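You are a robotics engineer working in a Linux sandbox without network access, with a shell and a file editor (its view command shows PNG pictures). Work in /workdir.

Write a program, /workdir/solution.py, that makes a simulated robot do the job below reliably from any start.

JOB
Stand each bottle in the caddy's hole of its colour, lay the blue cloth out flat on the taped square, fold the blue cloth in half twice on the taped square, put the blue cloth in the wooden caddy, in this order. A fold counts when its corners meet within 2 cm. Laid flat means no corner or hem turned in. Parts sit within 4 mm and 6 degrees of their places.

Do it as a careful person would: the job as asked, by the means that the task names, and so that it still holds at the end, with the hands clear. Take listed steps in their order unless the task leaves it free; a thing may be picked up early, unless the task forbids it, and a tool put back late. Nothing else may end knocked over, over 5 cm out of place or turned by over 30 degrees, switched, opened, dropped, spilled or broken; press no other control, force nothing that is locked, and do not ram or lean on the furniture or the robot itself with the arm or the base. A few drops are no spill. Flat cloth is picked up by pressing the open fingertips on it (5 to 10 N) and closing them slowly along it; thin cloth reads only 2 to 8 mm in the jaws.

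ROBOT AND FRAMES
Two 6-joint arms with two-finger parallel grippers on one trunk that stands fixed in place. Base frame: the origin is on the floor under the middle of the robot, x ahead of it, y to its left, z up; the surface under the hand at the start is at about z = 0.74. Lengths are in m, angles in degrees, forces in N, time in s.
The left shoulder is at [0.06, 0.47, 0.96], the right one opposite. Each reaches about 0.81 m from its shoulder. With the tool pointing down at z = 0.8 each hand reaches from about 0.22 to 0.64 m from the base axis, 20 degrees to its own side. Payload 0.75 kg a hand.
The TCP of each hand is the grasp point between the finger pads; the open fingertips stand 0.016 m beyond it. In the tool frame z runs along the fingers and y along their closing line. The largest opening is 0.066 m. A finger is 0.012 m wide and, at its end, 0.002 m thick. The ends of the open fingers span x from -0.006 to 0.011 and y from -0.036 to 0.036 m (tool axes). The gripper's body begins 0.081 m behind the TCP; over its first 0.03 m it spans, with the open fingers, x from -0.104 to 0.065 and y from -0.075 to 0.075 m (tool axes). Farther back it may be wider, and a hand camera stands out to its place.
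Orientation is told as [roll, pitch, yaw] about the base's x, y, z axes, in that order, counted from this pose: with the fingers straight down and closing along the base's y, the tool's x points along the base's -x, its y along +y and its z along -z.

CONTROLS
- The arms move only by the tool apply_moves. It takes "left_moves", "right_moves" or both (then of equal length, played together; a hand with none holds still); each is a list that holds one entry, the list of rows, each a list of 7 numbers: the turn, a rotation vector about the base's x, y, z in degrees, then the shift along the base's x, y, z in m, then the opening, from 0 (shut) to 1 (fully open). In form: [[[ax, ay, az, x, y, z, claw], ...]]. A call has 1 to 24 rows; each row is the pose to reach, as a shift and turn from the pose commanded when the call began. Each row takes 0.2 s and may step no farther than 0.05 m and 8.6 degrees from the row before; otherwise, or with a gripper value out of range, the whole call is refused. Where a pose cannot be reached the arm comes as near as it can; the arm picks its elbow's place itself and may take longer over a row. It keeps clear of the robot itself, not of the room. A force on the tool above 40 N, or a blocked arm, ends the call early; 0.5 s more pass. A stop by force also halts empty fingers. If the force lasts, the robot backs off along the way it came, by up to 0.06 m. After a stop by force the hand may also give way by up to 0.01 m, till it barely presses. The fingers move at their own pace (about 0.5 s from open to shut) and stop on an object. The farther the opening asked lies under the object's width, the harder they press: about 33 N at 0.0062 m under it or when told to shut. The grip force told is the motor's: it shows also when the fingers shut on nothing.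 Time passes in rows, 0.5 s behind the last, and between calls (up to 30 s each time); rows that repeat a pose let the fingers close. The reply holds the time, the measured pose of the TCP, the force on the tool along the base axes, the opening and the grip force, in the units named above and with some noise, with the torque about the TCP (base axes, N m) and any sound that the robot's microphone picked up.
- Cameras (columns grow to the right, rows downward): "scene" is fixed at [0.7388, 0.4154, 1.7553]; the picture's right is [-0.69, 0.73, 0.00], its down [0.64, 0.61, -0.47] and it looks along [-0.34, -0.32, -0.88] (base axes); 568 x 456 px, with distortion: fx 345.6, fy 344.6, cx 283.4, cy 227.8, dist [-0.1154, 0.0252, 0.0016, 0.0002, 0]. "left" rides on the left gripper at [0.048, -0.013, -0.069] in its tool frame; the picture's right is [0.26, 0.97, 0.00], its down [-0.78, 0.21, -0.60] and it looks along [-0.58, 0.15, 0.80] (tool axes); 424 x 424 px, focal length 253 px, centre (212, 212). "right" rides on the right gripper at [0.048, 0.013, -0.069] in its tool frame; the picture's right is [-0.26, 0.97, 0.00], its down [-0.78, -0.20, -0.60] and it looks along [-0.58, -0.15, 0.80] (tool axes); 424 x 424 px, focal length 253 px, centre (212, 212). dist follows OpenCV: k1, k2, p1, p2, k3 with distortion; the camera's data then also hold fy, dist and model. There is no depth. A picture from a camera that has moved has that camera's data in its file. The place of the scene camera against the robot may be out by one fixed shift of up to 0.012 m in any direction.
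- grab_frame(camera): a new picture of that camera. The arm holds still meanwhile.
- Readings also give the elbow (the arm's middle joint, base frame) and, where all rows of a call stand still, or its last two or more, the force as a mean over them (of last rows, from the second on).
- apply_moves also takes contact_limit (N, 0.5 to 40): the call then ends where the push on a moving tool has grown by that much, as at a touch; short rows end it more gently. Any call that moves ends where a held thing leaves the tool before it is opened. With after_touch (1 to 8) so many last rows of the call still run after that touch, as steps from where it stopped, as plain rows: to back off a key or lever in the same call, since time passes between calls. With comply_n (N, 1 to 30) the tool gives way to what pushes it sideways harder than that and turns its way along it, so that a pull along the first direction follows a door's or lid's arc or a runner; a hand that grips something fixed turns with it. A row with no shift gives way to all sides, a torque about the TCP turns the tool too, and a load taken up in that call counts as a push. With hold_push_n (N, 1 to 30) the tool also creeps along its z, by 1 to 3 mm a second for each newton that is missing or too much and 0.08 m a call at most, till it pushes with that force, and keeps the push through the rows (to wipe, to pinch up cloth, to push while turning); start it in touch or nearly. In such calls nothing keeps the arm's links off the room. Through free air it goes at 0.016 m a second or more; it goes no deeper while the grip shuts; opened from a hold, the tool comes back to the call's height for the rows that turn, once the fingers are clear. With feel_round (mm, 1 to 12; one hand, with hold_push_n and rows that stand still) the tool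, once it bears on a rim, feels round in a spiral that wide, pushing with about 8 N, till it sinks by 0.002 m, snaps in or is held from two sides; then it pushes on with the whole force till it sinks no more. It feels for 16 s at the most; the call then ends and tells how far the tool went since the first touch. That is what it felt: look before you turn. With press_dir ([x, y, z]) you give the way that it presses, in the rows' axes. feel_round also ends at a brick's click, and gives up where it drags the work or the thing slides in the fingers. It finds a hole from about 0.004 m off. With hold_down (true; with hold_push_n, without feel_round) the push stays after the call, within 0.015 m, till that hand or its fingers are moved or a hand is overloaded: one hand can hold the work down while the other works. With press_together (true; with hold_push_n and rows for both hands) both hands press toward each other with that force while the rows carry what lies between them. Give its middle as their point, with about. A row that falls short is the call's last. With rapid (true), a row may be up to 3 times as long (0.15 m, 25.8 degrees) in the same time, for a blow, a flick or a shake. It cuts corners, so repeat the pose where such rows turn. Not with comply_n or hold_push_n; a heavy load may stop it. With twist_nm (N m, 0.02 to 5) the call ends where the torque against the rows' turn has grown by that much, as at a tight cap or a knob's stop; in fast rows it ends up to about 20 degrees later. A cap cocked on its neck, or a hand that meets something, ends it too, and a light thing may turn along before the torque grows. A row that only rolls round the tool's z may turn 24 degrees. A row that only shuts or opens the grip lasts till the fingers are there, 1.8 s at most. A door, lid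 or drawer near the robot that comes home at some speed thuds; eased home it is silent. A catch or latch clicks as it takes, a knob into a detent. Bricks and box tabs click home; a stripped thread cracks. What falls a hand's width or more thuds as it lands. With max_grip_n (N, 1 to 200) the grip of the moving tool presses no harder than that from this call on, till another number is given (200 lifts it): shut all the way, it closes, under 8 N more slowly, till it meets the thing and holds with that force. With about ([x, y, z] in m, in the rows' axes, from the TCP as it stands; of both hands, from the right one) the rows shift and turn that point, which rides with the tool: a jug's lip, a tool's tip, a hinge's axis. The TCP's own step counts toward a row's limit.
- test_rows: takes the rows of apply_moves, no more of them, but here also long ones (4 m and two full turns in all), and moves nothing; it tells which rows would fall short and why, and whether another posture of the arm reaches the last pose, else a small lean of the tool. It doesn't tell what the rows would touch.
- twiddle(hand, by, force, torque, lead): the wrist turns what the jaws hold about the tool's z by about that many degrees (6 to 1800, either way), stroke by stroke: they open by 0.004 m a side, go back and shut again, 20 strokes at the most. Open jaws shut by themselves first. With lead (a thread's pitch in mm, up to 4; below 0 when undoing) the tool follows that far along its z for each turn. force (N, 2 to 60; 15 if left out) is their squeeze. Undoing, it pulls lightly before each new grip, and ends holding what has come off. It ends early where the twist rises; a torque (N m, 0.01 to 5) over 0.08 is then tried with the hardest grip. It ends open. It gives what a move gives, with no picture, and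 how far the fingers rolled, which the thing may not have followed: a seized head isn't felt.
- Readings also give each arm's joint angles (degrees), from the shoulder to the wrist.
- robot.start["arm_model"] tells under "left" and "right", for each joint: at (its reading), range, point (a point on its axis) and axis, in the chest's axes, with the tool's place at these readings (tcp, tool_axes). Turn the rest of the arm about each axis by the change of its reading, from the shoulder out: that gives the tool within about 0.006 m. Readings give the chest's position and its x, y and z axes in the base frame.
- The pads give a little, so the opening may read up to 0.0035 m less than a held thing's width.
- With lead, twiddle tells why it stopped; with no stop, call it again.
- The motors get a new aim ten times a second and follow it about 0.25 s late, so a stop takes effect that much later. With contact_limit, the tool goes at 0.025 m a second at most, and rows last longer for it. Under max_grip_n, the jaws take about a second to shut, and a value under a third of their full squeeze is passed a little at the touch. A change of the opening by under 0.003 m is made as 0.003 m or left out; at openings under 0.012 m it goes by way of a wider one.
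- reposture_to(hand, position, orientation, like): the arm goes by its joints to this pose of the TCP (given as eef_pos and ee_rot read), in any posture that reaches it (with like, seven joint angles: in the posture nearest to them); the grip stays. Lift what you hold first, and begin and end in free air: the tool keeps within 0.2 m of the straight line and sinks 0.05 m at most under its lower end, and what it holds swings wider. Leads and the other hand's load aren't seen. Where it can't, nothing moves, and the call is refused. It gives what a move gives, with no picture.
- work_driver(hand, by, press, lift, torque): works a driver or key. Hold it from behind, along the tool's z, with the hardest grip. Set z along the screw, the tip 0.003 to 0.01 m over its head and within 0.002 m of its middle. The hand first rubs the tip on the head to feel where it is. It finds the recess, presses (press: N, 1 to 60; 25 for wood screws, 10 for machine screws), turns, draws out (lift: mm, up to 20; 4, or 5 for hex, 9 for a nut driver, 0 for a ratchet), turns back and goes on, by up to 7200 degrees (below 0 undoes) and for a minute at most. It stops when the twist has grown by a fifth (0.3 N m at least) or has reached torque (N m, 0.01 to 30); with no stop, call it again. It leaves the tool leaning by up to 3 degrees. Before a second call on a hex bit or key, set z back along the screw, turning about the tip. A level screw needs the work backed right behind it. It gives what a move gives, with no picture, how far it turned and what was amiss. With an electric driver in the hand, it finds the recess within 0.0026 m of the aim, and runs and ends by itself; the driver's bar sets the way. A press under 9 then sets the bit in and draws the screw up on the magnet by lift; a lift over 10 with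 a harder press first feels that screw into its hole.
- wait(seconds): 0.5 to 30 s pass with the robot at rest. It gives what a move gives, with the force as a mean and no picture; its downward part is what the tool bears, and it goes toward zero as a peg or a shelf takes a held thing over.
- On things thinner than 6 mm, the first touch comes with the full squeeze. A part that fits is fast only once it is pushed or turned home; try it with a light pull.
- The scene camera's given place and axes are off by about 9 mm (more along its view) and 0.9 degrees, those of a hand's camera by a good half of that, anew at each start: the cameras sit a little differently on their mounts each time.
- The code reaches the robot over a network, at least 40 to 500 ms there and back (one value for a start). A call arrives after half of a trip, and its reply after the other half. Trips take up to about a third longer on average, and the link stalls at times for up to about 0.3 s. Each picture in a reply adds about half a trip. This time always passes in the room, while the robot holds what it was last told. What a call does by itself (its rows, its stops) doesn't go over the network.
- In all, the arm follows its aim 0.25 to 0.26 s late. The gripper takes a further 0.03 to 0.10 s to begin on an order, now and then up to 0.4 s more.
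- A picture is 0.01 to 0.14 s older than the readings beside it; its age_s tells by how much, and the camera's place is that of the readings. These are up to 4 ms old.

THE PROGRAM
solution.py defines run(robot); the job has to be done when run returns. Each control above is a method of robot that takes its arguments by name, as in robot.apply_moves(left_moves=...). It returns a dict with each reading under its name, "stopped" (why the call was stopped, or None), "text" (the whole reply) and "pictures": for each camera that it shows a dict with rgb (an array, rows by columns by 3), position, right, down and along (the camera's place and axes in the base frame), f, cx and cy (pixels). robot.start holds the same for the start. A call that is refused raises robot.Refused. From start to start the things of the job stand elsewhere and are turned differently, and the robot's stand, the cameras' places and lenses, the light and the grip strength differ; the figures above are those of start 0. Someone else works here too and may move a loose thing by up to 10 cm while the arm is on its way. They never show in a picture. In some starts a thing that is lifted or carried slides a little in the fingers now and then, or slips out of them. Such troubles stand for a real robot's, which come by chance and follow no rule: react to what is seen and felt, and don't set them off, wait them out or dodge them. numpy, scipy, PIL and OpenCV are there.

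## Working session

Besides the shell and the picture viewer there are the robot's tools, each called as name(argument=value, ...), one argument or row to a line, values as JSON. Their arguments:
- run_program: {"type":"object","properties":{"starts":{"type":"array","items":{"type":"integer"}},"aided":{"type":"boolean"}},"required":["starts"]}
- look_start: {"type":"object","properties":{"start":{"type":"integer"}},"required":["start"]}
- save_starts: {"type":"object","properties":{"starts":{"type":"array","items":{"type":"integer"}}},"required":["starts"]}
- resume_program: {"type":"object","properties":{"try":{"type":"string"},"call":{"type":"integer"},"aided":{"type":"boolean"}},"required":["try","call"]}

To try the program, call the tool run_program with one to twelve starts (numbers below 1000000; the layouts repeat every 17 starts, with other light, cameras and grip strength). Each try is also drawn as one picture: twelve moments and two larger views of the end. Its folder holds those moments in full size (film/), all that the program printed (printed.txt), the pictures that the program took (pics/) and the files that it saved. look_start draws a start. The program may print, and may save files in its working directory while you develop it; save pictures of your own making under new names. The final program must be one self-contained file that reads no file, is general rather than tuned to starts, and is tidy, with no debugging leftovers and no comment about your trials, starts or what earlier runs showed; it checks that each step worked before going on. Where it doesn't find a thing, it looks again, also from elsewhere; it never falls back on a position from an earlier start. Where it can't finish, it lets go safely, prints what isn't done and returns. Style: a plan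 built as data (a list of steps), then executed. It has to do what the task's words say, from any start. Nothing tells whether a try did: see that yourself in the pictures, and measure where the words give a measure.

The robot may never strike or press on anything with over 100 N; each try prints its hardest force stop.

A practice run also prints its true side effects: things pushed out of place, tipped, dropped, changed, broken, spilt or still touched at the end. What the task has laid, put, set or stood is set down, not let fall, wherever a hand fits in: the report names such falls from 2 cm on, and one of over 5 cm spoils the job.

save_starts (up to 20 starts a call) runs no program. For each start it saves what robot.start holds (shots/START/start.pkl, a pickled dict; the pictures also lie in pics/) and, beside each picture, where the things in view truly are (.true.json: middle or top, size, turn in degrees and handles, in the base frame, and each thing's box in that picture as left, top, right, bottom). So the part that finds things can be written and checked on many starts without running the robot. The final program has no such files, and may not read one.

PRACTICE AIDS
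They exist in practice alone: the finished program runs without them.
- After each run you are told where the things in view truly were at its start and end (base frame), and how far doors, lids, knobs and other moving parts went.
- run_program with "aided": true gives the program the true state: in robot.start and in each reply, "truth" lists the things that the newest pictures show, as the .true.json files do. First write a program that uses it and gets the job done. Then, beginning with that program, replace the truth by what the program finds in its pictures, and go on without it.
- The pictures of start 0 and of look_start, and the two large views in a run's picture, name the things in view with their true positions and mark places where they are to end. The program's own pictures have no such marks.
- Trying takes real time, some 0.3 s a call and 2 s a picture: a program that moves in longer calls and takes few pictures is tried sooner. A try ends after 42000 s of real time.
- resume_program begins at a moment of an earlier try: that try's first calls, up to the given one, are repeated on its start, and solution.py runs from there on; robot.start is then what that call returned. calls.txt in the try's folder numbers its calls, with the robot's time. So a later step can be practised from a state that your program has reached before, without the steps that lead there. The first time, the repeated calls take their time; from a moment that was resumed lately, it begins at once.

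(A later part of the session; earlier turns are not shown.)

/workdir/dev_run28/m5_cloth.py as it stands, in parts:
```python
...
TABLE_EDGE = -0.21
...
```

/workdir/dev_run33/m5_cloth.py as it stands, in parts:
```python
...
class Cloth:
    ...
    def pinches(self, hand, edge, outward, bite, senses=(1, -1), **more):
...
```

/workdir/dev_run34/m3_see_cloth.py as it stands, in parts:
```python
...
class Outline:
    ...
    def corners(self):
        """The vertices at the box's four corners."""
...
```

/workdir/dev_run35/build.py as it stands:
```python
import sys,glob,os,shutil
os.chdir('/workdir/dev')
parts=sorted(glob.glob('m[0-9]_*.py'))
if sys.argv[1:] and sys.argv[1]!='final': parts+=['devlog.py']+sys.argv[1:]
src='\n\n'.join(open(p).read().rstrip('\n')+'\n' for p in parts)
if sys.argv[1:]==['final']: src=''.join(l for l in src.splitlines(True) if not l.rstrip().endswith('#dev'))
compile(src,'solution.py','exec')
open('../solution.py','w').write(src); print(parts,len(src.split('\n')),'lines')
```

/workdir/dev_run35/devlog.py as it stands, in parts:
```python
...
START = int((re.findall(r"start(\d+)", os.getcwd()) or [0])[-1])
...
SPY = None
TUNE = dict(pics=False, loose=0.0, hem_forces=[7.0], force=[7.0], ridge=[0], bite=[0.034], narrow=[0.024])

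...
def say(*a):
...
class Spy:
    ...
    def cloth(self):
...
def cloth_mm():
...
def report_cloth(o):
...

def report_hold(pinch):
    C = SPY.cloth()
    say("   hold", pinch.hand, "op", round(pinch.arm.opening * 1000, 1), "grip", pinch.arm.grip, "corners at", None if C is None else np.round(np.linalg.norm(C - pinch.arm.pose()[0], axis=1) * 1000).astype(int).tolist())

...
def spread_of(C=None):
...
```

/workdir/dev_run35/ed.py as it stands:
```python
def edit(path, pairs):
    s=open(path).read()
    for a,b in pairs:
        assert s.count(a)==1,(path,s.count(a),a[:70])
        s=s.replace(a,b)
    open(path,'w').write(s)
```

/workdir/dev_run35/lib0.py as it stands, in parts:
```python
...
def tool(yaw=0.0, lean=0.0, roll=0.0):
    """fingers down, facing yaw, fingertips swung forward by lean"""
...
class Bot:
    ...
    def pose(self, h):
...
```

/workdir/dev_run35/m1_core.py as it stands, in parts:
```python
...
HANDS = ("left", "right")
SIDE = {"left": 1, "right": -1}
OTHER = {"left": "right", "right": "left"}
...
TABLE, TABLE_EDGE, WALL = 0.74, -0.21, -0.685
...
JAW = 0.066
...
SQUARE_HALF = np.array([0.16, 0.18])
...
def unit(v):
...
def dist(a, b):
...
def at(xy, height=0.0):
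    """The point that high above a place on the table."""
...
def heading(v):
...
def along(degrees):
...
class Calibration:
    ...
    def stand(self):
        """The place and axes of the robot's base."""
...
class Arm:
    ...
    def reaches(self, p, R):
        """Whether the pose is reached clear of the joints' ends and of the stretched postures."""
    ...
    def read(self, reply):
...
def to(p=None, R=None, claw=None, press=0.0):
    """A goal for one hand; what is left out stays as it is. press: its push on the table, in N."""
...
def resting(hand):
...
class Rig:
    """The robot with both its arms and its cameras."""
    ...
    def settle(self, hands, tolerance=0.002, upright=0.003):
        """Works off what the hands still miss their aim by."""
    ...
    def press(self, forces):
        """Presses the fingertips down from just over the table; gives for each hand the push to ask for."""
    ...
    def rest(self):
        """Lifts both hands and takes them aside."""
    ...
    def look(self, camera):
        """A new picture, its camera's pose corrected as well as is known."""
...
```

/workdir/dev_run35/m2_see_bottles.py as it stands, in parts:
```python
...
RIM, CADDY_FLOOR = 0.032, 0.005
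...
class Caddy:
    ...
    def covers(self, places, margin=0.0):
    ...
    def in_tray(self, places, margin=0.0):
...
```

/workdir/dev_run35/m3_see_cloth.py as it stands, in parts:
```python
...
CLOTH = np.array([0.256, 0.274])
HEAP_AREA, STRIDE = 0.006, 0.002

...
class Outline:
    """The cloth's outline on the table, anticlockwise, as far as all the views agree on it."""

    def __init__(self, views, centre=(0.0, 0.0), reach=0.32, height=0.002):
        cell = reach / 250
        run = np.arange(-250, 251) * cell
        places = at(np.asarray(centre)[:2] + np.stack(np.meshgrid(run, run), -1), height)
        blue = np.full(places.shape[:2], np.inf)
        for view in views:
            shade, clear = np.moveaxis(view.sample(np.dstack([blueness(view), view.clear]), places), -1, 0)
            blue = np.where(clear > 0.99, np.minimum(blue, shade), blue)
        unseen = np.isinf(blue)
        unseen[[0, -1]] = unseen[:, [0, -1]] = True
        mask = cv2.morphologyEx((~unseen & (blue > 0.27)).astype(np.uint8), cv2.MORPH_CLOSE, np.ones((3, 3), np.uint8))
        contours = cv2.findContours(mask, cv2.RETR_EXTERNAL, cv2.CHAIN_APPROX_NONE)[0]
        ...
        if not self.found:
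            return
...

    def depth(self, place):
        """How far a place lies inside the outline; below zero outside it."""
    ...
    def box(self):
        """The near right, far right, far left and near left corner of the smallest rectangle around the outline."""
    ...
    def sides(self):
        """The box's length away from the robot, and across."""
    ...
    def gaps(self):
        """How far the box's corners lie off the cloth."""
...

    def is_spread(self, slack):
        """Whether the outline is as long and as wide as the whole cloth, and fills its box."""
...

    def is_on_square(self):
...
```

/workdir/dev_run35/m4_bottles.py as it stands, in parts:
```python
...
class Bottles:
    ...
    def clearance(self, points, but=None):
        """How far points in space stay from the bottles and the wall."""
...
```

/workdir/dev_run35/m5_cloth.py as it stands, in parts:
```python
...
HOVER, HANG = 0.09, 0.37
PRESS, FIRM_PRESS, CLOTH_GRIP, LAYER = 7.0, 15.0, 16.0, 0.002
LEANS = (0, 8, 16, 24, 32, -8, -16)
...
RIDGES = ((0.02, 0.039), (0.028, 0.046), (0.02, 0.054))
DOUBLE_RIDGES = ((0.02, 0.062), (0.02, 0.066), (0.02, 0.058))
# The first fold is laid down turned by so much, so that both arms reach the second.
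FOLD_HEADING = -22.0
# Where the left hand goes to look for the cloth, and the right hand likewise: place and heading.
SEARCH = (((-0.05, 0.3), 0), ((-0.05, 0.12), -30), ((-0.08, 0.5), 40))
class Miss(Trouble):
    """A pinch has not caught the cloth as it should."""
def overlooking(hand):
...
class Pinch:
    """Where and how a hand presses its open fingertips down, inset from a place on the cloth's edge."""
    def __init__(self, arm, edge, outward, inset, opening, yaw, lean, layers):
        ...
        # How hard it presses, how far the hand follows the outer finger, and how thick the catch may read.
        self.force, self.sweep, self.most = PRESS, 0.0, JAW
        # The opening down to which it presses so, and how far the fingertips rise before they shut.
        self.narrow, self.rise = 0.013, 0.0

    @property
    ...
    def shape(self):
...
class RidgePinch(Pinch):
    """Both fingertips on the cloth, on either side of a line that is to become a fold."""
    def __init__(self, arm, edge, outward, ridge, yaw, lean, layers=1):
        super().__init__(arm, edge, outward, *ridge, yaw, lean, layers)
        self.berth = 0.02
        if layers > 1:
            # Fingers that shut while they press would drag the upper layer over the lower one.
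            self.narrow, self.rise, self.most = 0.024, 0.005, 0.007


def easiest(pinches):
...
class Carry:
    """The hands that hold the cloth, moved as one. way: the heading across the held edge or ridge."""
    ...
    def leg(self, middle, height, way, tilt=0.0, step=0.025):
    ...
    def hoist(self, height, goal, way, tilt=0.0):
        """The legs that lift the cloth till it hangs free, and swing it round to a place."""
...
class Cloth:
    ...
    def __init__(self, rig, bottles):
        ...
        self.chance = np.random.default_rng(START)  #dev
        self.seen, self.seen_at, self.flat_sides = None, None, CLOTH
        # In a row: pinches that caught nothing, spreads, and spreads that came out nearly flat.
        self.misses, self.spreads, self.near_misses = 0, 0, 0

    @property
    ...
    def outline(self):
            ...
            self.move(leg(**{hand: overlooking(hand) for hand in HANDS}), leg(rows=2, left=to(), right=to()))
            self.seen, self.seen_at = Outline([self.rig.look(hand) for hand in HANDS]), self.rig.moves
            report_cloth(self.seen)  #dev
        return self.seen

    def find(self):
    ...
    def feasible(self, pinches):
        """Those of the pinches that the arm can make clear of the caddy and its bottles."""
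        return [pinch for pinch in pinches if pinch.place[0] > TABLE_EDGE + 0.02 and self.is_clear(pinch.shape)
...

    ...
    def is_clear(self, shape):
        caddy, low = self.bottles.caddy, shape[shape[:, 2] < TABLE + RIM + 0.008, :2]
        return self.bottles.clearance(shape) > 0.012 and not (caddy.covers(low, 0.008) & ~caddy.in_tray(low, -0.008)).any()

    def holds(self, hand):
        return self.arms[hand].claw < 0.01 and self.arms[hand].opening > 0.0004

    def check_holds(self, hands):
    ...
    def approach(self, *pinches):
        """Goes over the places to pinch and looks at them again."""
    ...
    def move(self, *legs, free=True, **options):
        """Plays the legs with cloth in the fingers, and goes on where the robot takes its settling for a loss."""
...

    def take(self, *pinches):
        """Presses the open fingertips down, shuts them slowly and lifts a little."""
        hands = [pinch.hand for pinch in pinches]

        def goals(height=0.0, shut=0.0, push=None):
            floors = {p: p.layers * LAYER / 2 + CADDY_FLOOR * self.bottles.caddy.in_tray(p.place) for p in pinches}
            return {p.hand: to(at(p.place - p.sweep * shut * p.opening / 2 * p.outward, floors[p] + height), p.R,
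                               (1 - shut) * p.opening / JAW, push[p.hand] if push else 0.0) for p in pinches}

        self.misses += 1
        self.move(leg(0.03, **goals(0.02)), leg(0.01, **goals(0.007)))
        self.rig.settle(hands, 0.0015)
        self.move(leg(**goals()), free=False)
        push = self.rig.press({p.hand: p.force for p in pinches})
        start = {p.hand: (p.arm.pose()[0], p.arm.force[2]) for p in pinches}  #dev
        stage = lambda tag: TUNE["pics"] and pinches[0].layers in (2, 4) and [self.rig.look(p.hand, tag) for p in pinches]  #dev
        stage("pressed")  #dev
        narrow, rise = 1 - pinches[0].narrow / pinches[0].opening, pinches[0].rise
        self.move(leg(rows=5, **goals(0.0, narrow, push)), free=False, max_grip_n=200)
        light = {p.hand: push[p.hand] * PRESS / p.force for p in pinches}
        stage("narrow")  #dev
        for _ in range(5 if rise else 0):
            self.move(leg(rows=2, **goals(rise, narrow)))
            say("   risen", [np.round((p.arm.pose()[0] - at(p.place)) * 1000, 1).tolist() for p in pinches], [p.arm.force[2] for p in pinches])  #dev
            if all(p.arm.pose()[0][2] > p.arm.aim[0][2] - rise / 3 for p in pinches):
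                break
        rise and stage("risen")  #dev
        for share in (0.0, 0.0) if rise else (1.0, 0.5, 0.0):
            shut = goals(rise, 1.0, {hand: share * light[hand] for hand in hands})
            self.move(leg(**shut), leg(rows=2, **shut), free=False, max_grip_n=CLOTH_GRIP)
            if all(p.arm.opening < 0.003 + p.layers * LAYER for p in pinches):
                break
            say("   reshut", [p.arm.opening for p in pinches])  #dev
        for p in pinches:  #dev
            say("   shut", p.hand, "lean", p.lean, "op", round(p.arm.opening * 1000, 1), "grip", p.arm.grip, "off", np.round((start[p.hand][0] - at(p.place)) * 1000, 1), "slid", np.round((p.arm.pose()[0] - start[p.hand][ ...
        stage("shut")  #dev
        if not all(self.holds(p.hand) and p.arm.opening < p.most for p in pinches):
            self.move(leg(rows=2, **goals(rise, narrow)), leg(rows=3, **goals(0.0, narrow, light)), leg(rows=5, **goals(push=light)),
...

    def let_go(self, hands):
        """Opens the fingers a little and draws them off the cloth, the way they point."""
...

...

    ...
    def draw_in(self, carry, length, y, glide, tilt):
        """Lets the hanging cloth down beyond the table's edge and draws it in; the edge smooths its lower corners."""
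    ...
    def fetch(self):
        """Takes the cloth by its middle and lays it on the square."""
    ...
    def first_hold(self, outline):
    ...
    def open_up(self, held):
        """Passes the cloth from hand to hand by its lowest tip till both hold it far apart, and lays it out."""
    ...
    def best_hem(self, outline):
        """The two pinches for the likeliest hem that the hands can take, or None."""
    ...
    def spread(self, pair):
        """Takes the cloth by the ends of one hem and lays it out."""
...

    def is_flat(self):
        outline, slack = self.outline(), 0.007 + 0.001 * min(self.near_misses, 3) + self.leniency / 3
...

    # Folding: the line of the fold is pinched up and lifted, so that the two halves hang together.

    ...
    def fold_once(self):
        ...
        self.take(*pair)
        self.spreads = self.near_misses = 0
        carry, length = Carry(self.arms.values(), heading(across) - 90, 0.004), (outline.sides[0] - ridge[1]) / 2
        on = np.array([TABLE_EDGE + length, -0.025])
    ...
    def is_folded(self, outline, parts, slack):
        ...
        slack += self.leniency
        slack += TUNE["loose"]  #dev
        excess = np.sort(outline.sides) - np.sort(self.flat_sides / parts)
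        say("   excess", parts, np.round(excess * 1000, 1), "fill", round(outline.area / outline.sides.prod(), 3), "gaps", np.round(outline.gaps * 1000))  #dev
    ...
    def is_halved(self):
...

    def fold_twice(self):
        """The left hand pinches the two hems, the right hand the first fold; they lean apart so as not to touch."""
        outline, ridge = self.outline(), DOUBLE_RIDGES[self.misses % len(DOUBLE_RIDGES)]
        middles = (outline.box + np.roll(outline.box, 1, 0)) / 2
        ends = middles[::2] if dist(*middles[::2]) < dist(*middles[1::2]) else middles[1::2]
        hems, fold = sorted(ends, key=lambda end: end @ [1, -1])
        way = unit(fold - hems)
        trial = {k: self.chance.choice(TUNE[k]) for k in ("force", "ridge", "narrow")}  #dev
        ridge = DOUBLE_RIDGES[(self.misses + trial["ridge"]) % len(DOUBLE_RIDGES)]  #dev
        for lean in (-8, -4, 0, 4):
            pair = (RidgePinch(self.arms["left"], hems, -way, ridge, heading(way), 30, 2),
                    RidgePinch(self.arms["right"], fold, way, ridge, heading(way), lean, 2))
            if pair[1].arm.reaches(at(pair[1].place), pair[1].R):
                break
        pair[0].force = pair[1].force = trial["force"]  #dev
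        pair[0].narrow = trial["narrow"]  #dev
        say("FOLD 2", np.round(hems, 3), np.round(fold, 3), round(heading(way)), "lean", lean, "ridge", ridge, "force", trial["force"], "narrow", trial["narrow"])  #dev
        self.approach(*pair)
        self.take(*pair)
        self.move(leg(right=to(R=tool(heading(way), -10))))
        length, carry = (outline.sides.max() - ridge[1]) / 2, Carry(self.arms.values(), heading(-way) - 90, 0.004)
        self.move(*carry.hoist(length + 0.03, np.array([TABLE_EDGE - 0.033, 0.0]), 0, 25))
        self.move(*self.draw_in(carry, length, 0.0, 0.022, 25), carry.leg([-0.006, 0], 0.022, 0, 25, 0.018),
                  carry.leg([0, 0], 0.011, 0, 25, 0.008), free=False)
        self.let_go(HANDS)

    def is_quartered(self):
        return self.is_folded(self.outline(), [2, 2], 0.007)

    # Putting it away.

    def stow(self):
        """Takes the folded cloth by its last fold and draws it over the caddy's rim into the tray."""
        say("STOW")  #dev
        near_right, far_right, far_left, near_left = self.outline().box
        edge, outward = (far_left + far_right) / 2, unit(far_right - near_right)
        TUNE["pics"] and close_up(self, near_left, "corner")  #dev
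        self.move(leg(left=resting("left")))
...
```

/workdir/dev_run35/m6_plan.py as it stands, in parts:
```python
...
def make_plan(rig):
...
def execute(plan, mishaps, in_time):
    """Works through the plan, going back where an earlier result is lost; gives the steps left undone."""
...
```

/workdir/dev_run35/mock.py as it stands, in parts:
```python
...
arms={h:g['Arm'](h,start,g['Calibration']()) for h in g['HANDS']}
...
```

```bash
cd /workdir/dev; mkdir -p ../dev_run40 && cp *.py *.sh ../dev_run40/; cat > /tmp/edit1.py <<'E'
from ed import edit
src=open('m5_cloth.py').read()
a=src.index("    def fold_twice(self):"); b=src.index("    def is_quartered(self):")
old_fold=src[a:b]
a=src.index("    def take(self, *pinches):"); b=src.index("    def let_go(self, hands):")
old_take=src[a:b]
a=src.index("    def is_flat(self):"); b=src.index("    # Folding: the line")
old_flat=src[a:b]
edit('m5_cloth.py',[
("DOUBLE_RIDGES = ((0.02, 0.062), (0.02, 0.066), (0.02, 0.058))\n",
 "DOUBLE_RIDGES = ((0.009, 0.052), (0.007, 0.046), (0.009, 0.06))\n"
 "# How thick a pinch of both layers of the halved cloth reads, and how high it is lifted to arch the hems.\nBOTH_LAYERS, TENT = (0.0029, 0.007), 0.055\n"),
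("""        self.force, self.sweep, self.most = PRESS, 0.0, JAW
        # The opening down to which it presses so, and how far the fingertips rise before they shut.
        self.narrow, self.rise = 0.013, 0.0
""","""        self.force, self.sweep, self.catch = PRESS, 0.0, (0.0, JAW)
"""),
("""        self.berth = 0.02
        if layers > 1:
            # Fingers that shut while they press would drag the upper layer over the lower one.
            self.narrow, self.rise, self.most = 0.024, 0.005, 0.007
""","""        self.berth = 0.02
        if layers > 1:
            self.catch = BOTH_LAYERS
"""),
("""        self.seen, self.seen_at, self.flat_sides = None, None, CLOTH
""","""        self.seen, self.seen_at, self.flat_sides = None, None, CLOTH
        # The corners that were seen not to lie flat, and those that were bent back since the cloth was laid out.
        self.unruly, self.bent = None, []
"""),
("""            self.seen, self.seen_at = Outline([self.rig.look(hand) for hand in HANDS]), self.rig.moves
            report_cloth(self.seen)  #dev
        return self.seen
""","""            self.seen, self.seen_at, self.unruly = Outline([self.rig.look(hand) for hand in HANDS]), self.rig.moves, None
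            report_cloth(self.seen)  #dev
        return self.seen

    def unruly_corners(self):
        \"\"\"The corners of the spread cloth that stand up or are turned in, as a look from low across it shows them.\"\"\"
        outline = self.outline()
        if self.unruly is None:
            self.move(leg(**{h: to(at(outline.centre + [0, SIDE[h] * 0.06], 0.1), tool(-SIDE[h] * 90, 55)) for h in HANDS}),
                      leg(rows=2, left=to(), right=to()))
            views, self.seen_at = [self.rig.look(hand) for hand in HANDS], self.rig.moves
            flaws = [outline.flaw(corner, views[corner // 2]) for corner in range(4)]
            self.unruly = [corner for corner in range(4) if flaws[corner] > 0.01 + 0.002 * self.bent.count(corner) + self.leniency]
            SPY.log[-1]["tag"], SPY.log[-2]["tag"] = "lowr", "lowl"; report_corners(outline, views, flaws)  #dev
        return self.unruly
"""),
("""        caddy, low = self.bottles.caddy, shape[shape[:, 2] < TABLE + RIM + 0.008, :2]
        return self.bottles.clearance(shape) > 0.012 and not (caddy.covers(low, 0.008) & ~caddy.in_tray(low, -0.008)).any()
""","""        caddy, low = self.bottles.caddy, shape[shape[:, 2] < TABLE + RIM + 0.008, :2]
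        if shape[shape[:, 2] < TABLE + PLATFORM[1], 0].min() < self.rig.calibration.stand()[0][0] + PLATFORM[0]:
            return False
        return self.bottles.clearance(shape) > 0.012 and (caddy.in_tray(low, -0.008).all() or not caddy.covers(low, 0.008).any())
"""),
("make clear of the caddy and its bottles.","make clear of the robot's platform, the caddy and its bottles."),
("# Where the left hand goes to look","# How far the robot's platform stands out from its middle, and how high over the table.\nPLATFORM = (0.178, 0.095)\n# Where the left hand goes to look"),
(old_take,'''    def take(self, *pinches):
        """Presses the open fingertips down, shuts them slowly and lifts a little."""
        hands = [pinch.hand for pinch in pinches]

        def goals(height=0.0, shut=0.0, push=None):
            floors = {p: p.layers * LAYER / 2 + CADDY_FLOOR * self.bottles.caddy.in_tray(p.place) for p in pinches}
            return {p.hand: to(at(p.place - p.sweep * shut * p.opening / 2 * p.outward, floors[p] + height), p.R,
                               (1 - shut) * p.opening / JAW, push[p.hand] if push else 0.0) for p in pinches}

        self.misses += 1
        self.move(leg(0.03, **goals(0.02)), leg(0.01, **goals(0.007)))
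        self.rig.settle(hands, 0.0015)
        self.move(leg(**goals()), free=False)
        push = self.rig.press({p.hand: p.force for p in pinches})
        start = {p.hand: (p.arm.pose()[0], p.arm.force[2]) for p in pinches}  #dev
        narrow = 1 - 0.013 / pinches[0].opening
        self.move(leg(rows=5, **goals(0.0, narrow, push)), free=False, max_grip_n=200)
        light = {p.hand: push[p.hand] * PRESS / p.force for p in pinches}
        for share in (1.0, 0.5, 0.0):
            shut = goals(0.0, 1.0, {hand: share * light[hand] for hand in hands})
            self.move(leg(**shut), leg(rows=2, **shut), free=False, max_grip_n=CLOTH_GRIP)
            if all(p.arm.opening < 0.003 + p.layers * LAYER for p in pinches):
                break
            say("   reshut", [p.arm.opening for p in pinches])  #dev
        for p in pinches:  #dev
            say("   shut", p.hand, "lean", p.lean, "op", round(p.arm.opening * 1000, 1), "grip", p.arm.grip, "off", np.round((start[p.hand][0] - at(p.place)) * 1000, 1), "slid", np.round((p.arm.pose()[0] - start[p.hand][0])[:2] * 1000, 1), "F", start[p.hand][1], p.arm.force[2])  #dev
        if not all(self.holds(p.hand) and p.catch[0] < p.arm.opening < p.catch[1] for p in pinches):
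            self.move(leg(rows=2, **goals(0.0, narrow)), leg(rows=3, **goals(0.0, narrow, light)), leg(rows=5, **goals(push=light)),
                      leg(**goals(push=light)), leg(0.015, **goals(0.03)), free=False)
            raise Miss("the fingers have not caught the cloth")
        self.move(leg(0.012, rows=2, **{h: to(at(self.arms[h].pose()[0], 0.026), claw=0.0) for h in hands}))
        for pinch in pinches:  #dev
            TUNE["pics"] and (self.rig.look(pinch.hand, "up"), report_hold(pinch))  #dev
        self.check_holds(hands)
        self.misses = 0

'''),
(old_flat,'''    def uncurl(self, corner):
        """Strokes a corner out and bends it the other way, by drawing it up into a low ridge between the fingertips."""
        place, outward = self.outline().apex(corner)
        self.bent.append(corner)
        pinch = easiest(self.feasible(Pinch(arm, place, outward, 0.023, 0.034, heading(outward) - 90 * sense, lean, 1)
                                      for arm, sense, lean in product(self.arms.values(), (1, -1), LEANS)))
        hand, share = pinch.hand, 0.4 + 0.15 * self.bent.count(corner)
        middle = pinch.place + 0.0045 * np.sign(pinch.lean) * along(pinch.yaw)
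        say("UNCURL", corner, hand, "lean", pinch.lean, "share", share)  #dev

        def goal(inset, height, shut=0.0, push=0.0):
            return {hand: to(at(middle - inset * outward, height), pinch.R, (1 - shut) * pinch.opening / JAW, push)}

        self.move(leg(**{OTHER[hand]: overlooking(OTHER[hand]), hand: to(at(self.arms[hand].aim[0], 0.16))}),
                  leg(**{OTHER[hand]: resting(OTHER[hand])}, **goal(0.034, 0.1)), leg(0.025, **goal(0.034, 0.009)))
        self.rig.settle([hand])
        self.move(leg(0.01, **goal(0.002, 0.005)), leg(**goal(0, 0.001)), free=False)
        push = self.rig.press({hand: 4.0})[hand]
        self.move(leg(rows=3, **goal(0, 0.001, share, push)), leg(rows=4, **goal(0, 0.001, share, push)),
                  leg(rows=3, **goal(0, 0.001, 0, push)), leg(**goal(0, 0.001, 0, push)),
                  leg(0.015, **goal(0, 0.03)), leg(**goal(0, 0.1)), free=False, max_grip_n=200)

    def is_laid_out(self):
        """Whether the whole cloth lies in one layer on the square, but for the tips of its corners."""
        outline, slack = self.outline(), 0.007 + 0.001 * min(self.near_misses, 3) + self.leniency / 3
        slack += TUNE["loose"] / 4  #dev
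        return outline.found and outline.is_spread(slack) and outline.gaps.max() < 0.022 and outline.is_on_square()

    def is_flat(self):
        flat = self.is_laid_out() and not self.unruly_corners()
        if flat:
            self.flat_sides = self.outline().sides
        return flat

    def flatten(self):
        """Does the next thing toward a cloth that lies flat on the square."""
        outline = self.outline()
        if self.is_laid_out() and all(self.bent.count(corner) < 2 for corner in self.unruly_corners()):
            return self.uncurl(self.unruly_corners()[0])
        self.bent = []
        if outline.area < HEAP_AREA or np.abs(outline.centre).max() > SQUARE_HALF.min():
            return self.fetch()
        self.near_misses += outline.is_spread(0.015)
        hem = (self.spreads < 4 or outline.is_spread(0.015)) and outline.area > 0.42 * CLOTH.prod() and self.best_hem(outline)
        self.spreads = self.spreads + 1 if hem else 0
        if hem:
            return self.spread(hem)
        held = self.first_hold(outline)
        return self.open_up(held) if held else self.fetch()

'''),
(old_fold,'''    def fold_twice(self):
        """The right hand lifts the middle of the first fold; the two hems rise into one arch, which the left hand takes."""
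        outline, left, right = self.outline(), self.arms["left"], self.arms["right"]
        middles = (outline.box + np.roll(outline.box, 1, 0)) / 2
        ends = middles[::2] if dist(*middles[::2]) < dist(*middles[1::2]) else middles[1::2]
        hems, fold = sorted(ends, key=lambda end: end @ [1, -1])
        way, ridge = unit(fold - hems), DOUBLE_RIDGES[self.misses % len(DOUBLE_RIDGES)]
        trial = {k: self.chance.choice(TUNE[k]) for k in ("ridge", "low", "tent", "unlean")}  #dev
        ridge = DOUBLE_RIDGES[(self.misses + trial["ridge"]) % len(DOUBLE_RIDGES)]  #dev
        for lean in (-8, -4, 0, 4, 8):
            pinch = RidgePinch(right, fold, way, ridge, heading(way), lean, 2)
            if right.reaches(at(pinch.place), pinch.R):
                break
        say("FOLD 2", np.round(hems, 3), np.round(fold, 3), round(heading(way)), "lean", lean, "ridge", ridge, {k: float(v) for k, v in trial.items()})  #dev
        self.move(leg(left=to(at(hems - 0.04 * way, 0.12), tool(heading(way), 32), 1.0)))
        self.approach(pinch)
        self.take(pinch)
        arch = right.pose()[0][:2] - (dist(hems, fold) - 0.024 - pinch.inset) * way
        TENT = trial["tent"]  #dev
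        self.move(leg(0.015, right=to(at(right.aim[0], TENT)), left=to(at(arch - 0.015 * way, TENT + 0.03))),
                  leg(0.015, left=to(at(arch, trial["low"]))), leg(left=to()))
        self.rig.settle(["left"], 0.003, 0.004)
        TUNE["pics"] and self.rig.look("left", "open"); say("   open", cloth_mm(), np.round((left.pose()[0] - left.aim[0]) * 1000, 1), left.force)  #dev
        self.move(leg(rows=4, left=to(claw=0.3)), free=False, max_grip_n=200)
        self.move(leg(left=to(claw=0.0)), leg(rows=2, left=to()), free=False, max_grip_n=CLOTH_GRIP)
        TUNE["pics"] and self.rig.look("left", "shut"); say("   arch", round(left.opening * 1000, 1), left.grip, round(right.opening * 1000, 1), cloth_mm(), spread_of())  #dev
        level = right.aim[0] - dist(left.pose()[0], right.pose()[0]) * np.r_[way, 0]
        self.move(leg(0.015, left=to(level, tool(heading(way), trial["unlean"])), right=to(R=tool(heading(way), -12))))
        self.check_holds(HANDS)
        length, carry = outline.sides.max() / 2, Carry(self.arms.values(), heading(-way) - 90, 0.002)
        self.move(*carry.hoist(length + 0.03, np.array([TABLE_EDGE - 0.033, 0.0]), 0, 25))
        TUNE["pics"] and self.rig.look("left", "hang"); say("   hang", round(left.opening * 1000, 1), round(right.opening * 1000, 1), cloth_mm(), spread_of())  #dev
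        self.move(*self.draw_in(carry, length, 0.0, 0.022, 25), carry.leg([-0.006, 0], 0.022, 0, 25, 0.018),
                  carry.leg([0, 0], 0.011, 0, 25, 0.008), free=False)
        self.let_go(HANDS)

'''),
("        self.spreads = self.near_misses = 0\n        carry, length","        self.spreads, self.near_misses, self.bent = 0, 0, []\n        carry, length"),
])
edit('m3_see_cloth.py',[
("    def is_spread(self, slack):",'''    def flaw(self, index, view):
        """By how much the corner at that corner of the box is turned in or stands up. view: one from low across the cloth."""
        apex, outward = self.apex(index)
        blunt, low = max(0.0, -self.depth(apex)), Outline([view], apex, 0.1)
        if not low.found or not low.true_edge.any():
            return blunt
        beyond = ((low.points[low.true_edge] - apex) @ outward).max() + 0.6 * blunt
        return max(blunt, beyond * (view.p[2] - TABLE) / ((apex - view.p[:2]) @ outward) + LAYER)

    def is_spread(self, slack):'''),
("HEAP_AREA, STRIDE = 0.006, 0.002","HEAP_AREA, STRIDE, LAYER = 0.006, 0.002, 0.002"),
("reach=0.32, height=0.002):","reach=0.32, height=LAYER):"),
])
edit('m5_cloth.py',[("PRESS, FIRM_PRESS, CLOTH_GRIP, LAYER = 7.0, 15.0, 16.0, 0.002","PRESS, FIRM_PRESS, CLOTH_GRIP = 7.0, 15.0, 16.0")])
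edit('devlog.py',[("force=[7.0], ridge=[0], bite=[0.034], narrow=[0.024])","ridge=[0], bite=[0.034], low=[0.011], tent=[0.055], unlean=[16])"),
("def report_hold(pinch):",'''def report_corners(o, views, flaws):
    C, out = SPY.cloth(), []
    for k in range(4):
        apex, outward = o.apex(k)
        i = int(np.argmin(np.linalg.norm(C[:, :2] - o.box[k], axis=1))) if C is not None else 0
        out.append(dict(flaw=round(flaws[k] * 1000), blunt=round(-o.depth(apex) * 1000), **({} if C is None else dict(back=round(float((apex - C[i, :2]) @ outward) * 1000), z=round((C[i, 2] - TABLE) * 1000)))))
    say("CORNERS", *(tuple(x.values()) for x in out))

def report_hold(pinch):''')])
E
PYTHONPATH=. python3 /tmp/edit1.py; grep -n "LAYER" m*.py | head -20; grep -n "def covers" -A16 m2_see_bottles.py
```

```text
m3_see_cloth.py:4:HEAP_AREA, STRIDE, LAYER = 0.006, 0.002, 0.002
m3_see_cloth.py:43:    def __init__(self, views, centre=(0.0, 0.0), reach=0.32, height=LAYER):
m3_see_cloth.py:131:        return max(blunt, beyond * (view.p[2] - TABLE) / ((apex - view.p[:2]) @ outward) + LAYER)
m5_cloth.py:12:BOTH_LAYERS, TENT = (0.0029, 0.007), 0.055
m5_cloth.py:73:            self.catch = BOTH_LAYERS
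m5_cloth.py:224:            floors = {p: p.layers * LAYER / 2 + CADDY_FLOOR * self.bottles.caddy.in_tray(p.place) for p in pinches}
m5_cloth.py:240:            if all(p.arm.opening < 0.003 + p.layers * LAYER for p in pinches):
m5_cloth.py:638:        outline = Outline(views, caddy.tray, 0.2, CADDY_FLOOR + LAYER)
269:    def covers(self, places, margin=0.0):
270-        return (np.abs(self.local(places) - [CADDY_OFFSET, 0]) < CADDY_HALF + margin).all(-1)
271-
272-    def in_tray(self, places, margin=0.0):
273-        return (np.abs(self.local(places) - [TRAY_OFFSET, 0]) < TRAY_HALF + margin).all(-1)
274-
275-    def surface(self, places, margin=0.0):
276-        """How high over the table a thing comes to rest at each of the places."""
277-        return np.where(self.in_tray(places, -margin), CADDY_FLOOR, RIM * self.covers(places, margin))
278-
279-    def woodenness(self, views):
280-        """How much more of the caddy's ground plan looks like wood than of the table around it."""
281-        places = grid(self.middle + CADDY_OFFSET * along(self.yaw), CADDY_HALF + 0.04, 0.01)
282-        inside, wood, seen = self.covers(places), 0, 0
283-        for view in views:
284-            shades = view.sample(np.dstack([view.log - view.grey, view.clear]), at(places, RIM))
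285-            seen = seen + (shades[:, 3] > 0.99)
```

```bash
cd /workdir/dev; python3 - <<'E'
from ed import edit
edit('m5_cloth.py',[
("""            views, self.seen_at = [self.rig.look(hand) for hand in HANDS], self.rig.moves
            flaws = [outline.flaw(corner, views[corner // 2]) for corner in range(4)]
            self.unruly = [corner for corner in range(4) if flaws[corner] > 0.01 + 0.002 * self.bent.count(corner) + self.leniency]
""","""            views = [self.rig.look(hand) for hand in HANDS]
            flaws = [outline.flaw(corner, views[corner // 2]) for corner in range(4)]
            self.unruly = [corner for corner in range(4) if flaws[corner] > 0.01 + 0.002 * self.bent.count(corner) + self.leniency]
            if self.unruly:
                self.move(leg(**{hand: overlooking(hand) for hand in HANDS}))
            self.seen_at = self.rig.moves
"""),
("""        self.move(leg(**{OTHER[hand]: overlooking(OTHER[hand]), hand: to(at(self.arms[hand].aim[0], 0.16))}),
                  leg(**{OTHER[hand]: resting(OTHER[hand])}, **goal(0.034, 0.1)), leg(0.025, **goal(0.034, 0.009)))
""","""        self.move(leg(**{OTHER[hand]: resting(OTHER[hand])}), leg(**goal(0.034, 0.1)), leg(0.025, **goal(0.034, 0.009)))
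"""),
("""        slack += TUNE["loose"] / 4  #dev\n""",""),
("""        slack += TUNE["loose"]  #dev\n""","""        slack += TUNE["loose"] * (parts[1] == 2)  #dev\n"""),
])
E
grep -h -A8 "\] END" ../runs/03[35]_*/out.txt | grep "END\|FETCH\|shut \|MISHAP" | cut -c1-170 | head -30
cat > e17.py <<'E'
@harness
def run(robot):
    t0 = time.time()
    TUNE.update(pics=True, loose=0.014, ridge=[0, 0, 1], low=[0.010, 0.015], tent=[0.05, 0.058], unlean=[16, 24])
    rig, mishaps = Rig(robot), (Trouble, robot.Refused)
    plan, rng = make_plan(rig), np.random.default_rng(START)
    bottles, cloth = plan[1].is_done.__self__, plan[2].is_done.__self__
    limit = 7400
    left = lambda: limit - (time.time() - t0)
    if execute(plan[:2], mishaps, lambda: left() > 0):
        return
    while left() > 900:
        if execute([plan[2]], mishaps, lambda: left() > 500):
            break
        if execute([plan[3]._replace(builds_on_last=False, tries=2, act=lambda: cloth.fold_once() if cloth.is_laid_out() else None)], mishaps, lambda: left() > -300):
            continue
        execute([plan[4]._replace(builds_on_last=False, tries=4, act=lambda: cloth.fold_twice() if cloth.is_halved() else None)], mishaps, lambda: left() > -600)
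        if cloth.is_quartered() and (left() < 2400 or max(spread_of()) <= 20 and rng.random() < 0.3 or os.environ.get("V")):
            execute([plan[5]._replace(builds_on_last=False, tries=2, act=lambda: cloth.stow() if cloth.is_quartered() else None)], mishaps, lambda: left() > -700)
        say("AGAIN")
        if os.environ.get("V"):
            break
    rig.rest()
E
python3 build.py e17.py; time V=1 timeout 500 python3 mock.py 2>&1 | grep -v "settle\|press" | tail -60 | cut -c1-200
```

```text
[329 t=592.1] END [[122, -281, 6], [109, -269, 6], [107, -268, 9], [111, -274, 11]] [18, 20, 14, 4, 7, 7] (array([0.145, 0.132]), array([0.01 , 0.01 , 0.009, 0.007]))
[341 t=613.9] FETCH right [ 0.0627 -0.3423]
[273 t=472.9] END [[96, -275, 6], [87, -271, 10], [92, -271, 8], [90, -270, 7]] [11, 6, 8, 5, 4, 2] (array([0.128, 0.139]), array([0.005, 0.003, 0.005, 0.003]))
[285 t=494.4] FETCH right [ 0.0519 -0.3504]
[542 t=939.6] END [[119, -293, 9], [111, -302, 24], [125, -330, 6], [118, -295, 6]] [19, 38, 4, 36, 21, 36] (array([0.146, 0.138]), array([0.023, 0.013, 0.009, 0.007]))
[554 t=961.7] FETCH right [ 0.056  -0.3529]
[465 t=818.4] END [[114, -282, 6], [96, -281, 31], [106, -272, 11], [115, -279, 6]] [31, 14, 3, 24, 31, 12] (array([0.131, 0.138]), array([0.004, 0.007, 0.007, 0.007]))
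[477 t=841.0] FETCH right [ 0.0537 -0.3436]
[430 t=782.1] END [[106, -275, 13], [109, -277, 7], [114, -278, 6], [92, -291, 25]] [7, 11, 24, 5, 28, 32] (array([0.132, 0.139]), array([0.009, 0.004, 0.005, 0.008]))
[442 t=803.8] FETCH right [ 0.0511 -0.3467]
[368 t=624.6] END [[111, -297, 7], [108, -299, 9], [115, -319, 13], [94, -314, 8]] [4, 23, 24, 22, 21, 22] (array([0.135, 0.14 ]), array([0.005, 0.01 , 0.011, 0.004]))
[380 t=645.2] FETCH right [ 0.0506 -0.3563]
[841 t=1328.7] END [[22, -1, 1], [18, 3, 16], [0, 5, 8], [8, 5, 7]] [16, 24, 16, 20, 14, 8] False
[878 t=1386.5] END [[179, -306, 6], [200, -319, 21], [166, -298, 14], [167, -298, 12]] [29, 17, 16, 41, 40, 2] (array([0.133, 0.15 ]), array([0.014, 0.013, 0.01 , 0.005])
[875 t=1455.5] END [[105, -284, 9], [94, -303, 29], [105, -282, 22], [102, -283, 17]] [30, 13, 9, 25, 25, 6] (array([0.129, 0.139]), array([0.004, 0.008, 0.006, 0.003]))
[637 t=1026.7] END [[102, -274, 8], [91, -281, 21], [94, -268, 13], [97, -272, 13]] [18, 11, 7, 16, 13, 5] (array([0.131, 0.14 ]), array([0.008, 0.004, 0.006, 0.007]))
[649 t=1046.0] FETCH right [ 0.047  -0.3428]
[667 t=1127.2] END [[111, -282, 8], [109, -286, 9], [113, -288, 21], [111, -286, 6]] [5, 14, 4, 13, 4, 15] (array([0.13 , 0.138]), array([0.005, 0.005, 0.004, 0.002]))
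[679 t=1147.7] FETCH right [ 0.0618 -0.3497]
[685 t=1157.5]    reshut [0.0111]
[898 t=1564.7] END [[101, -280, 11], [96, -280, 11], [114, -296, 6], [111, -305, 14]] [5, 21, 27, 25, 29, 12] (array([0.127, 0.149]), array([0.008, 0.006, 0.014, 0.01 ]))
[483 t=792.6] END [[124, -288, 6], [123, -301, 17], [126, -281, 10], [122, -282, 9]] [17, 8, 7, 21, 21, 4] (array([0.13 , 0.143]), array([0.008, 0.01 , 0.003, 0.005]))
[495 t=813.1] FETCH right [ 0.0587 -0.3414]
[786 t=1372.5] END [[95, -266, 12], [88, -265, 13], [113, -287, 7], [97, -269, 6]] [7, 28, 7, 34, 12, 24] (array([0.138, 0.141]), array([0.006, 0.007, 0.015, 0.007]))
['m1_core.py', 'm2_see_bottles.py', 'm3_see_cloth.py', 'm4_bottles.py', 'm5_cloth.py', 'm6_plan.py', 'devlog.py', 'e17.py'] 2344 lines
[207 t=295.4] UNCURL 0 right lean 0 share 0.7
[215 t=310.4] SURVEY open 0.31 [[-145, -110, 0], [-120, -134, 0], [124, -134, 0], [124, 134, 0], [-145, 134, 0]] area 1.0 [[268, 268], 0, [18, 2, 2, 3]]
[219 t=317.2] CORNERS (16, 16, 16, 0) (1, 1, -2, 0) (1, 0, -3, 0) (1, 1, -2, 0)
[219 t=317.2]   hem 0.6 [ 0.123 -0.133] [0.123 0.133] (0.5, [24, 24])
[219 t=317.2]   hem 0.7 [0.123 0.133] [-0.144  0.133] None
[219 t=317.2]   hem 2.1 [-0.121 -0.133] [ 0.123 -0.133] None
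[219 t=317.2]   hem 2.6 [-0.144  0.133] [-0.144 -0.107] (0.5, [16, 32])
[219 t=317.2]   hem 4.6 [-0.144  0.133] [-0.121 -0.133] (0.3, [16, 24])
[219 t=317.2]   hem 5.2 [-0.144 -0.107] [ 0.123 -0.133] None
[219 t=317.2] SPREAD 35 bite 0.028 sense 1 force 7.0 [array([0.123, 0.098]), array([ 0.123, -0.098])]
[221 t=320.1]    edge shift left [0.001]
[222 t=320.1]    edge shift right [0.001]
[227 t=327.8]    shut left lean 24 op 3.5 grip 10 off [-6.2  4.1  1.1] slid [-1.   0.6] F 8.873042453457611 9.330162648641302
[227 t=327.8]    shut right lean 24 op 3.5 grip 10 off [-6.3 -4.2  1. ] slid [ 0. -0.] F 8.842601489309951 8.84259209647846
[229 t=329.1]    hold left op 3.5 grip 10 corners at [334, 333, 239, 41, 260]
[230 t=329.1]    hold right op 3.5 grip 10 corners at [259, 236, 41, 238, 351]
[232 t=334.7]    stretch 0.207 0.207 [[0, 0, 0], [0, 0, 0]] [0.0035, 0.0035]
[234 t=341.1]    set [[-145, -110, 0], [-120, -134, 0], [124, -134, 0], [124, 134, 0], [-145, 134, 0]] [35, 270, 363, 244, 363, 269] tilt [[-16.0, -29.0], [-16.0, 29.0]]
[238 t=346.1] SURVEY open 0.31 [[-145, -134, 0], [124, -134, 0], [124, 134, 0], [-145, 134, 0]] area 1.01 [[269, 268], 0, [3, 3, 3, 3]]
[241 t=349.6] CORNERS (2, 2, -1, 0) (1, 1, -3, 0) (1, 1, -2, 0) (1, 1, -3, 0)
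[241 t=349.6] DONE lay the cloth flat on the square
[241 t=349.6]    excess [2, 1] [133.5   0.9] fill 0.985 gaps [3. 3. 3. 3.]
[241 t=349.6] FOLD 1 Q
[243 t=352.5]    edge shift left [0.001]
[244 t=352.5]    edge shift right [0.001]
[250 t=361.5]    shut left lean 16 op 3.5 grip 10 off [-6.6  5.8  1.3] slid [-1.   0.8] F 8.37721119074197 8.67125840989311
[250 t=361.5]    shut right lean 16 op 3.5 grip 10 off [-6.6 -5.7  1.1] slid [-1.2 -1. ] F 8.296576068855918 8.661425456739355
[252 t=362.8]    hold left op 3.5 grip 10 corners at [286, 293, 145, 130]
[253 t=362.8]    hold right op 3.5 grip 10 corners at [130, 145, 294, 286]
[256 t=374.7]    set [[-145, -134, 0], [124, -134, 0], [124, 134, 0], [-145, 134, 0]] [269, 380, 269, 269, 380, 269] tilt [[-18.0, -16.0], [-16.0, 24.0]]
[260 t=379.9] SURVEY open 0.31 [[-166, -123, 0], [-166, -123, 0], [-65, 128, 0], [-65, 128, 0]] area 0.49 [[130, 269], -22, [4, 5, 4, 3]]
[260 t=379.9]    excess [2, 1] [-4.7  0.9] fill 0.98 gaps [4. 5. 4. 3.]
[260 t=379.9] DONE fold the cloth in half
[260 t=379.9]    excess [2, 2] [ -4.2 134.5] fill 0.98 gaps [4. 5. 4. 3.]
[260 t=379.9]    excess [2, 1] [-4.7  0.9] fill 0.98 gaps [4. 5. 4. 3.]
[260 t=379.9] FOLD 2 [-0.115  0.003] [ 0.005 -0.046] -22 lean -8 ridge (0.007, 0.046) {'ridge': 1.0, 'low': 0.015, 'tent': 0.058, 'unlean': 24.0}
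[263 t=387.5]    edge shift right [-0.001]
[269 t=396.1]    shut right lean -8 op 3.5 grip 10 off [-7.5 -8.2  1. ] slid [-1.5 -1.6] F 9.691951539981167 10.387597031013282
[271 t=397.4]    hold right op 3.5 grip 10 corners at [170, 170, 190, 190]
[273 t=400.5]    open [[-166, -123, 0], [-166, -123, 0], [-65, 128, 0], [-65, 128, 0]] [-0.8 -0.6  0.3] [0 0 0]
[276 t=403.7]    arch 3.5 10 3.5 [[-166, -123, 0], [-166, -123, 0], [-65, 128, 0], [-65, 128, 0]] [0, 270, 270, 270, 270, 0]
[279 t=409.9]    hang 3.5 3.5 [[-166, -123, 0], [-166, -123, 0], [-65, 128, 0], [-65, 128, 0]] [0, 270, 270, 270, 270, 0]
[280 t=415.4]    set [[-166, -123, 0], [-166, -123, 0], [-65, 128, 0], [-65, 128, 0]] [0, 270, 270, 270, 270, 0] tilt [[-23.0, -24.0], [-24.0, 13.0]]
[285 t=424.7] SURVEY open 0.31 [[-119, -65, 0], [19, -65, 0], [19, 65, 0], [-119, 65, 0]] area 0.25 [[138, 128], 0, [3, 2, 2, 2]]
[285 t=424.7]    excess [2, 2] [-6.   3.4] fill 0.987 gaps [3. 2. 2. 2.]
[285 t=424.7] DONE fold the cloth in half again
[285 t=424.7]    excess [2, 2] [-6.   3.4] fill 0.987 gaps [3. 2. 2. 2.]
[285 t=424.7]    excess [2, 2] [-6.   3.4] fill 0.987 gaps [3. 2. 2. 2.]
[285 t=424.7] STOW
[292 t=436.5]    bite 0.034
[294 t=440.6]    edge shift right [-0.]
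[300 t=449.2]    shut right lean 16 op 3.5 grip 10 off [-8.8 -9.8  1. ] slid [-15.3   7. ] F 10.376781344746153 0
[302 t=450.3]    hold right op 3.5 grip 10 corners at [121, 76, 81, 124]
[305 t=457.1]    hang [[-119, -65, 0], [19, -65, 0], [19, 65, 0], [-119, 65, 0]] [138, 190, 130, 130, 190, 138]
[306 t=461.6]    set [[-119, -65, 0], [19, -65, 0], [19, 65, 0], [-119, 65, 0]] [138, 190, 130, 130, 190, 138] tilt [[16.0, 29.0]]
[312 t=474.6] END [[-20, -415, 0], [110, -415, 0], [110, -285, 0], [-20, -285, 0]] [130, 184, 130, 130, 184, 130] (array([0.126, 0.121]), array([0.002, 0.002, 0.002, 0.001]))
[315 t=481.8]    excess [2, 2] [-12.5  -8.8] fill 0.99 gaps [2. 2. 2. 1.]
[315 t=481.8] DONE put the cloth in the caddy
[315 t=481.8] AGAIN
[316 t=487.7] real seconds 52
real	0m52.861s
user	0m51.053s
sys	0m1.916s
```

```bash
cd /workdir/dev
mkdir -p ../dev_run41 && cp *.py *.sh ../dev_run41/
```

```text
(no output)
```

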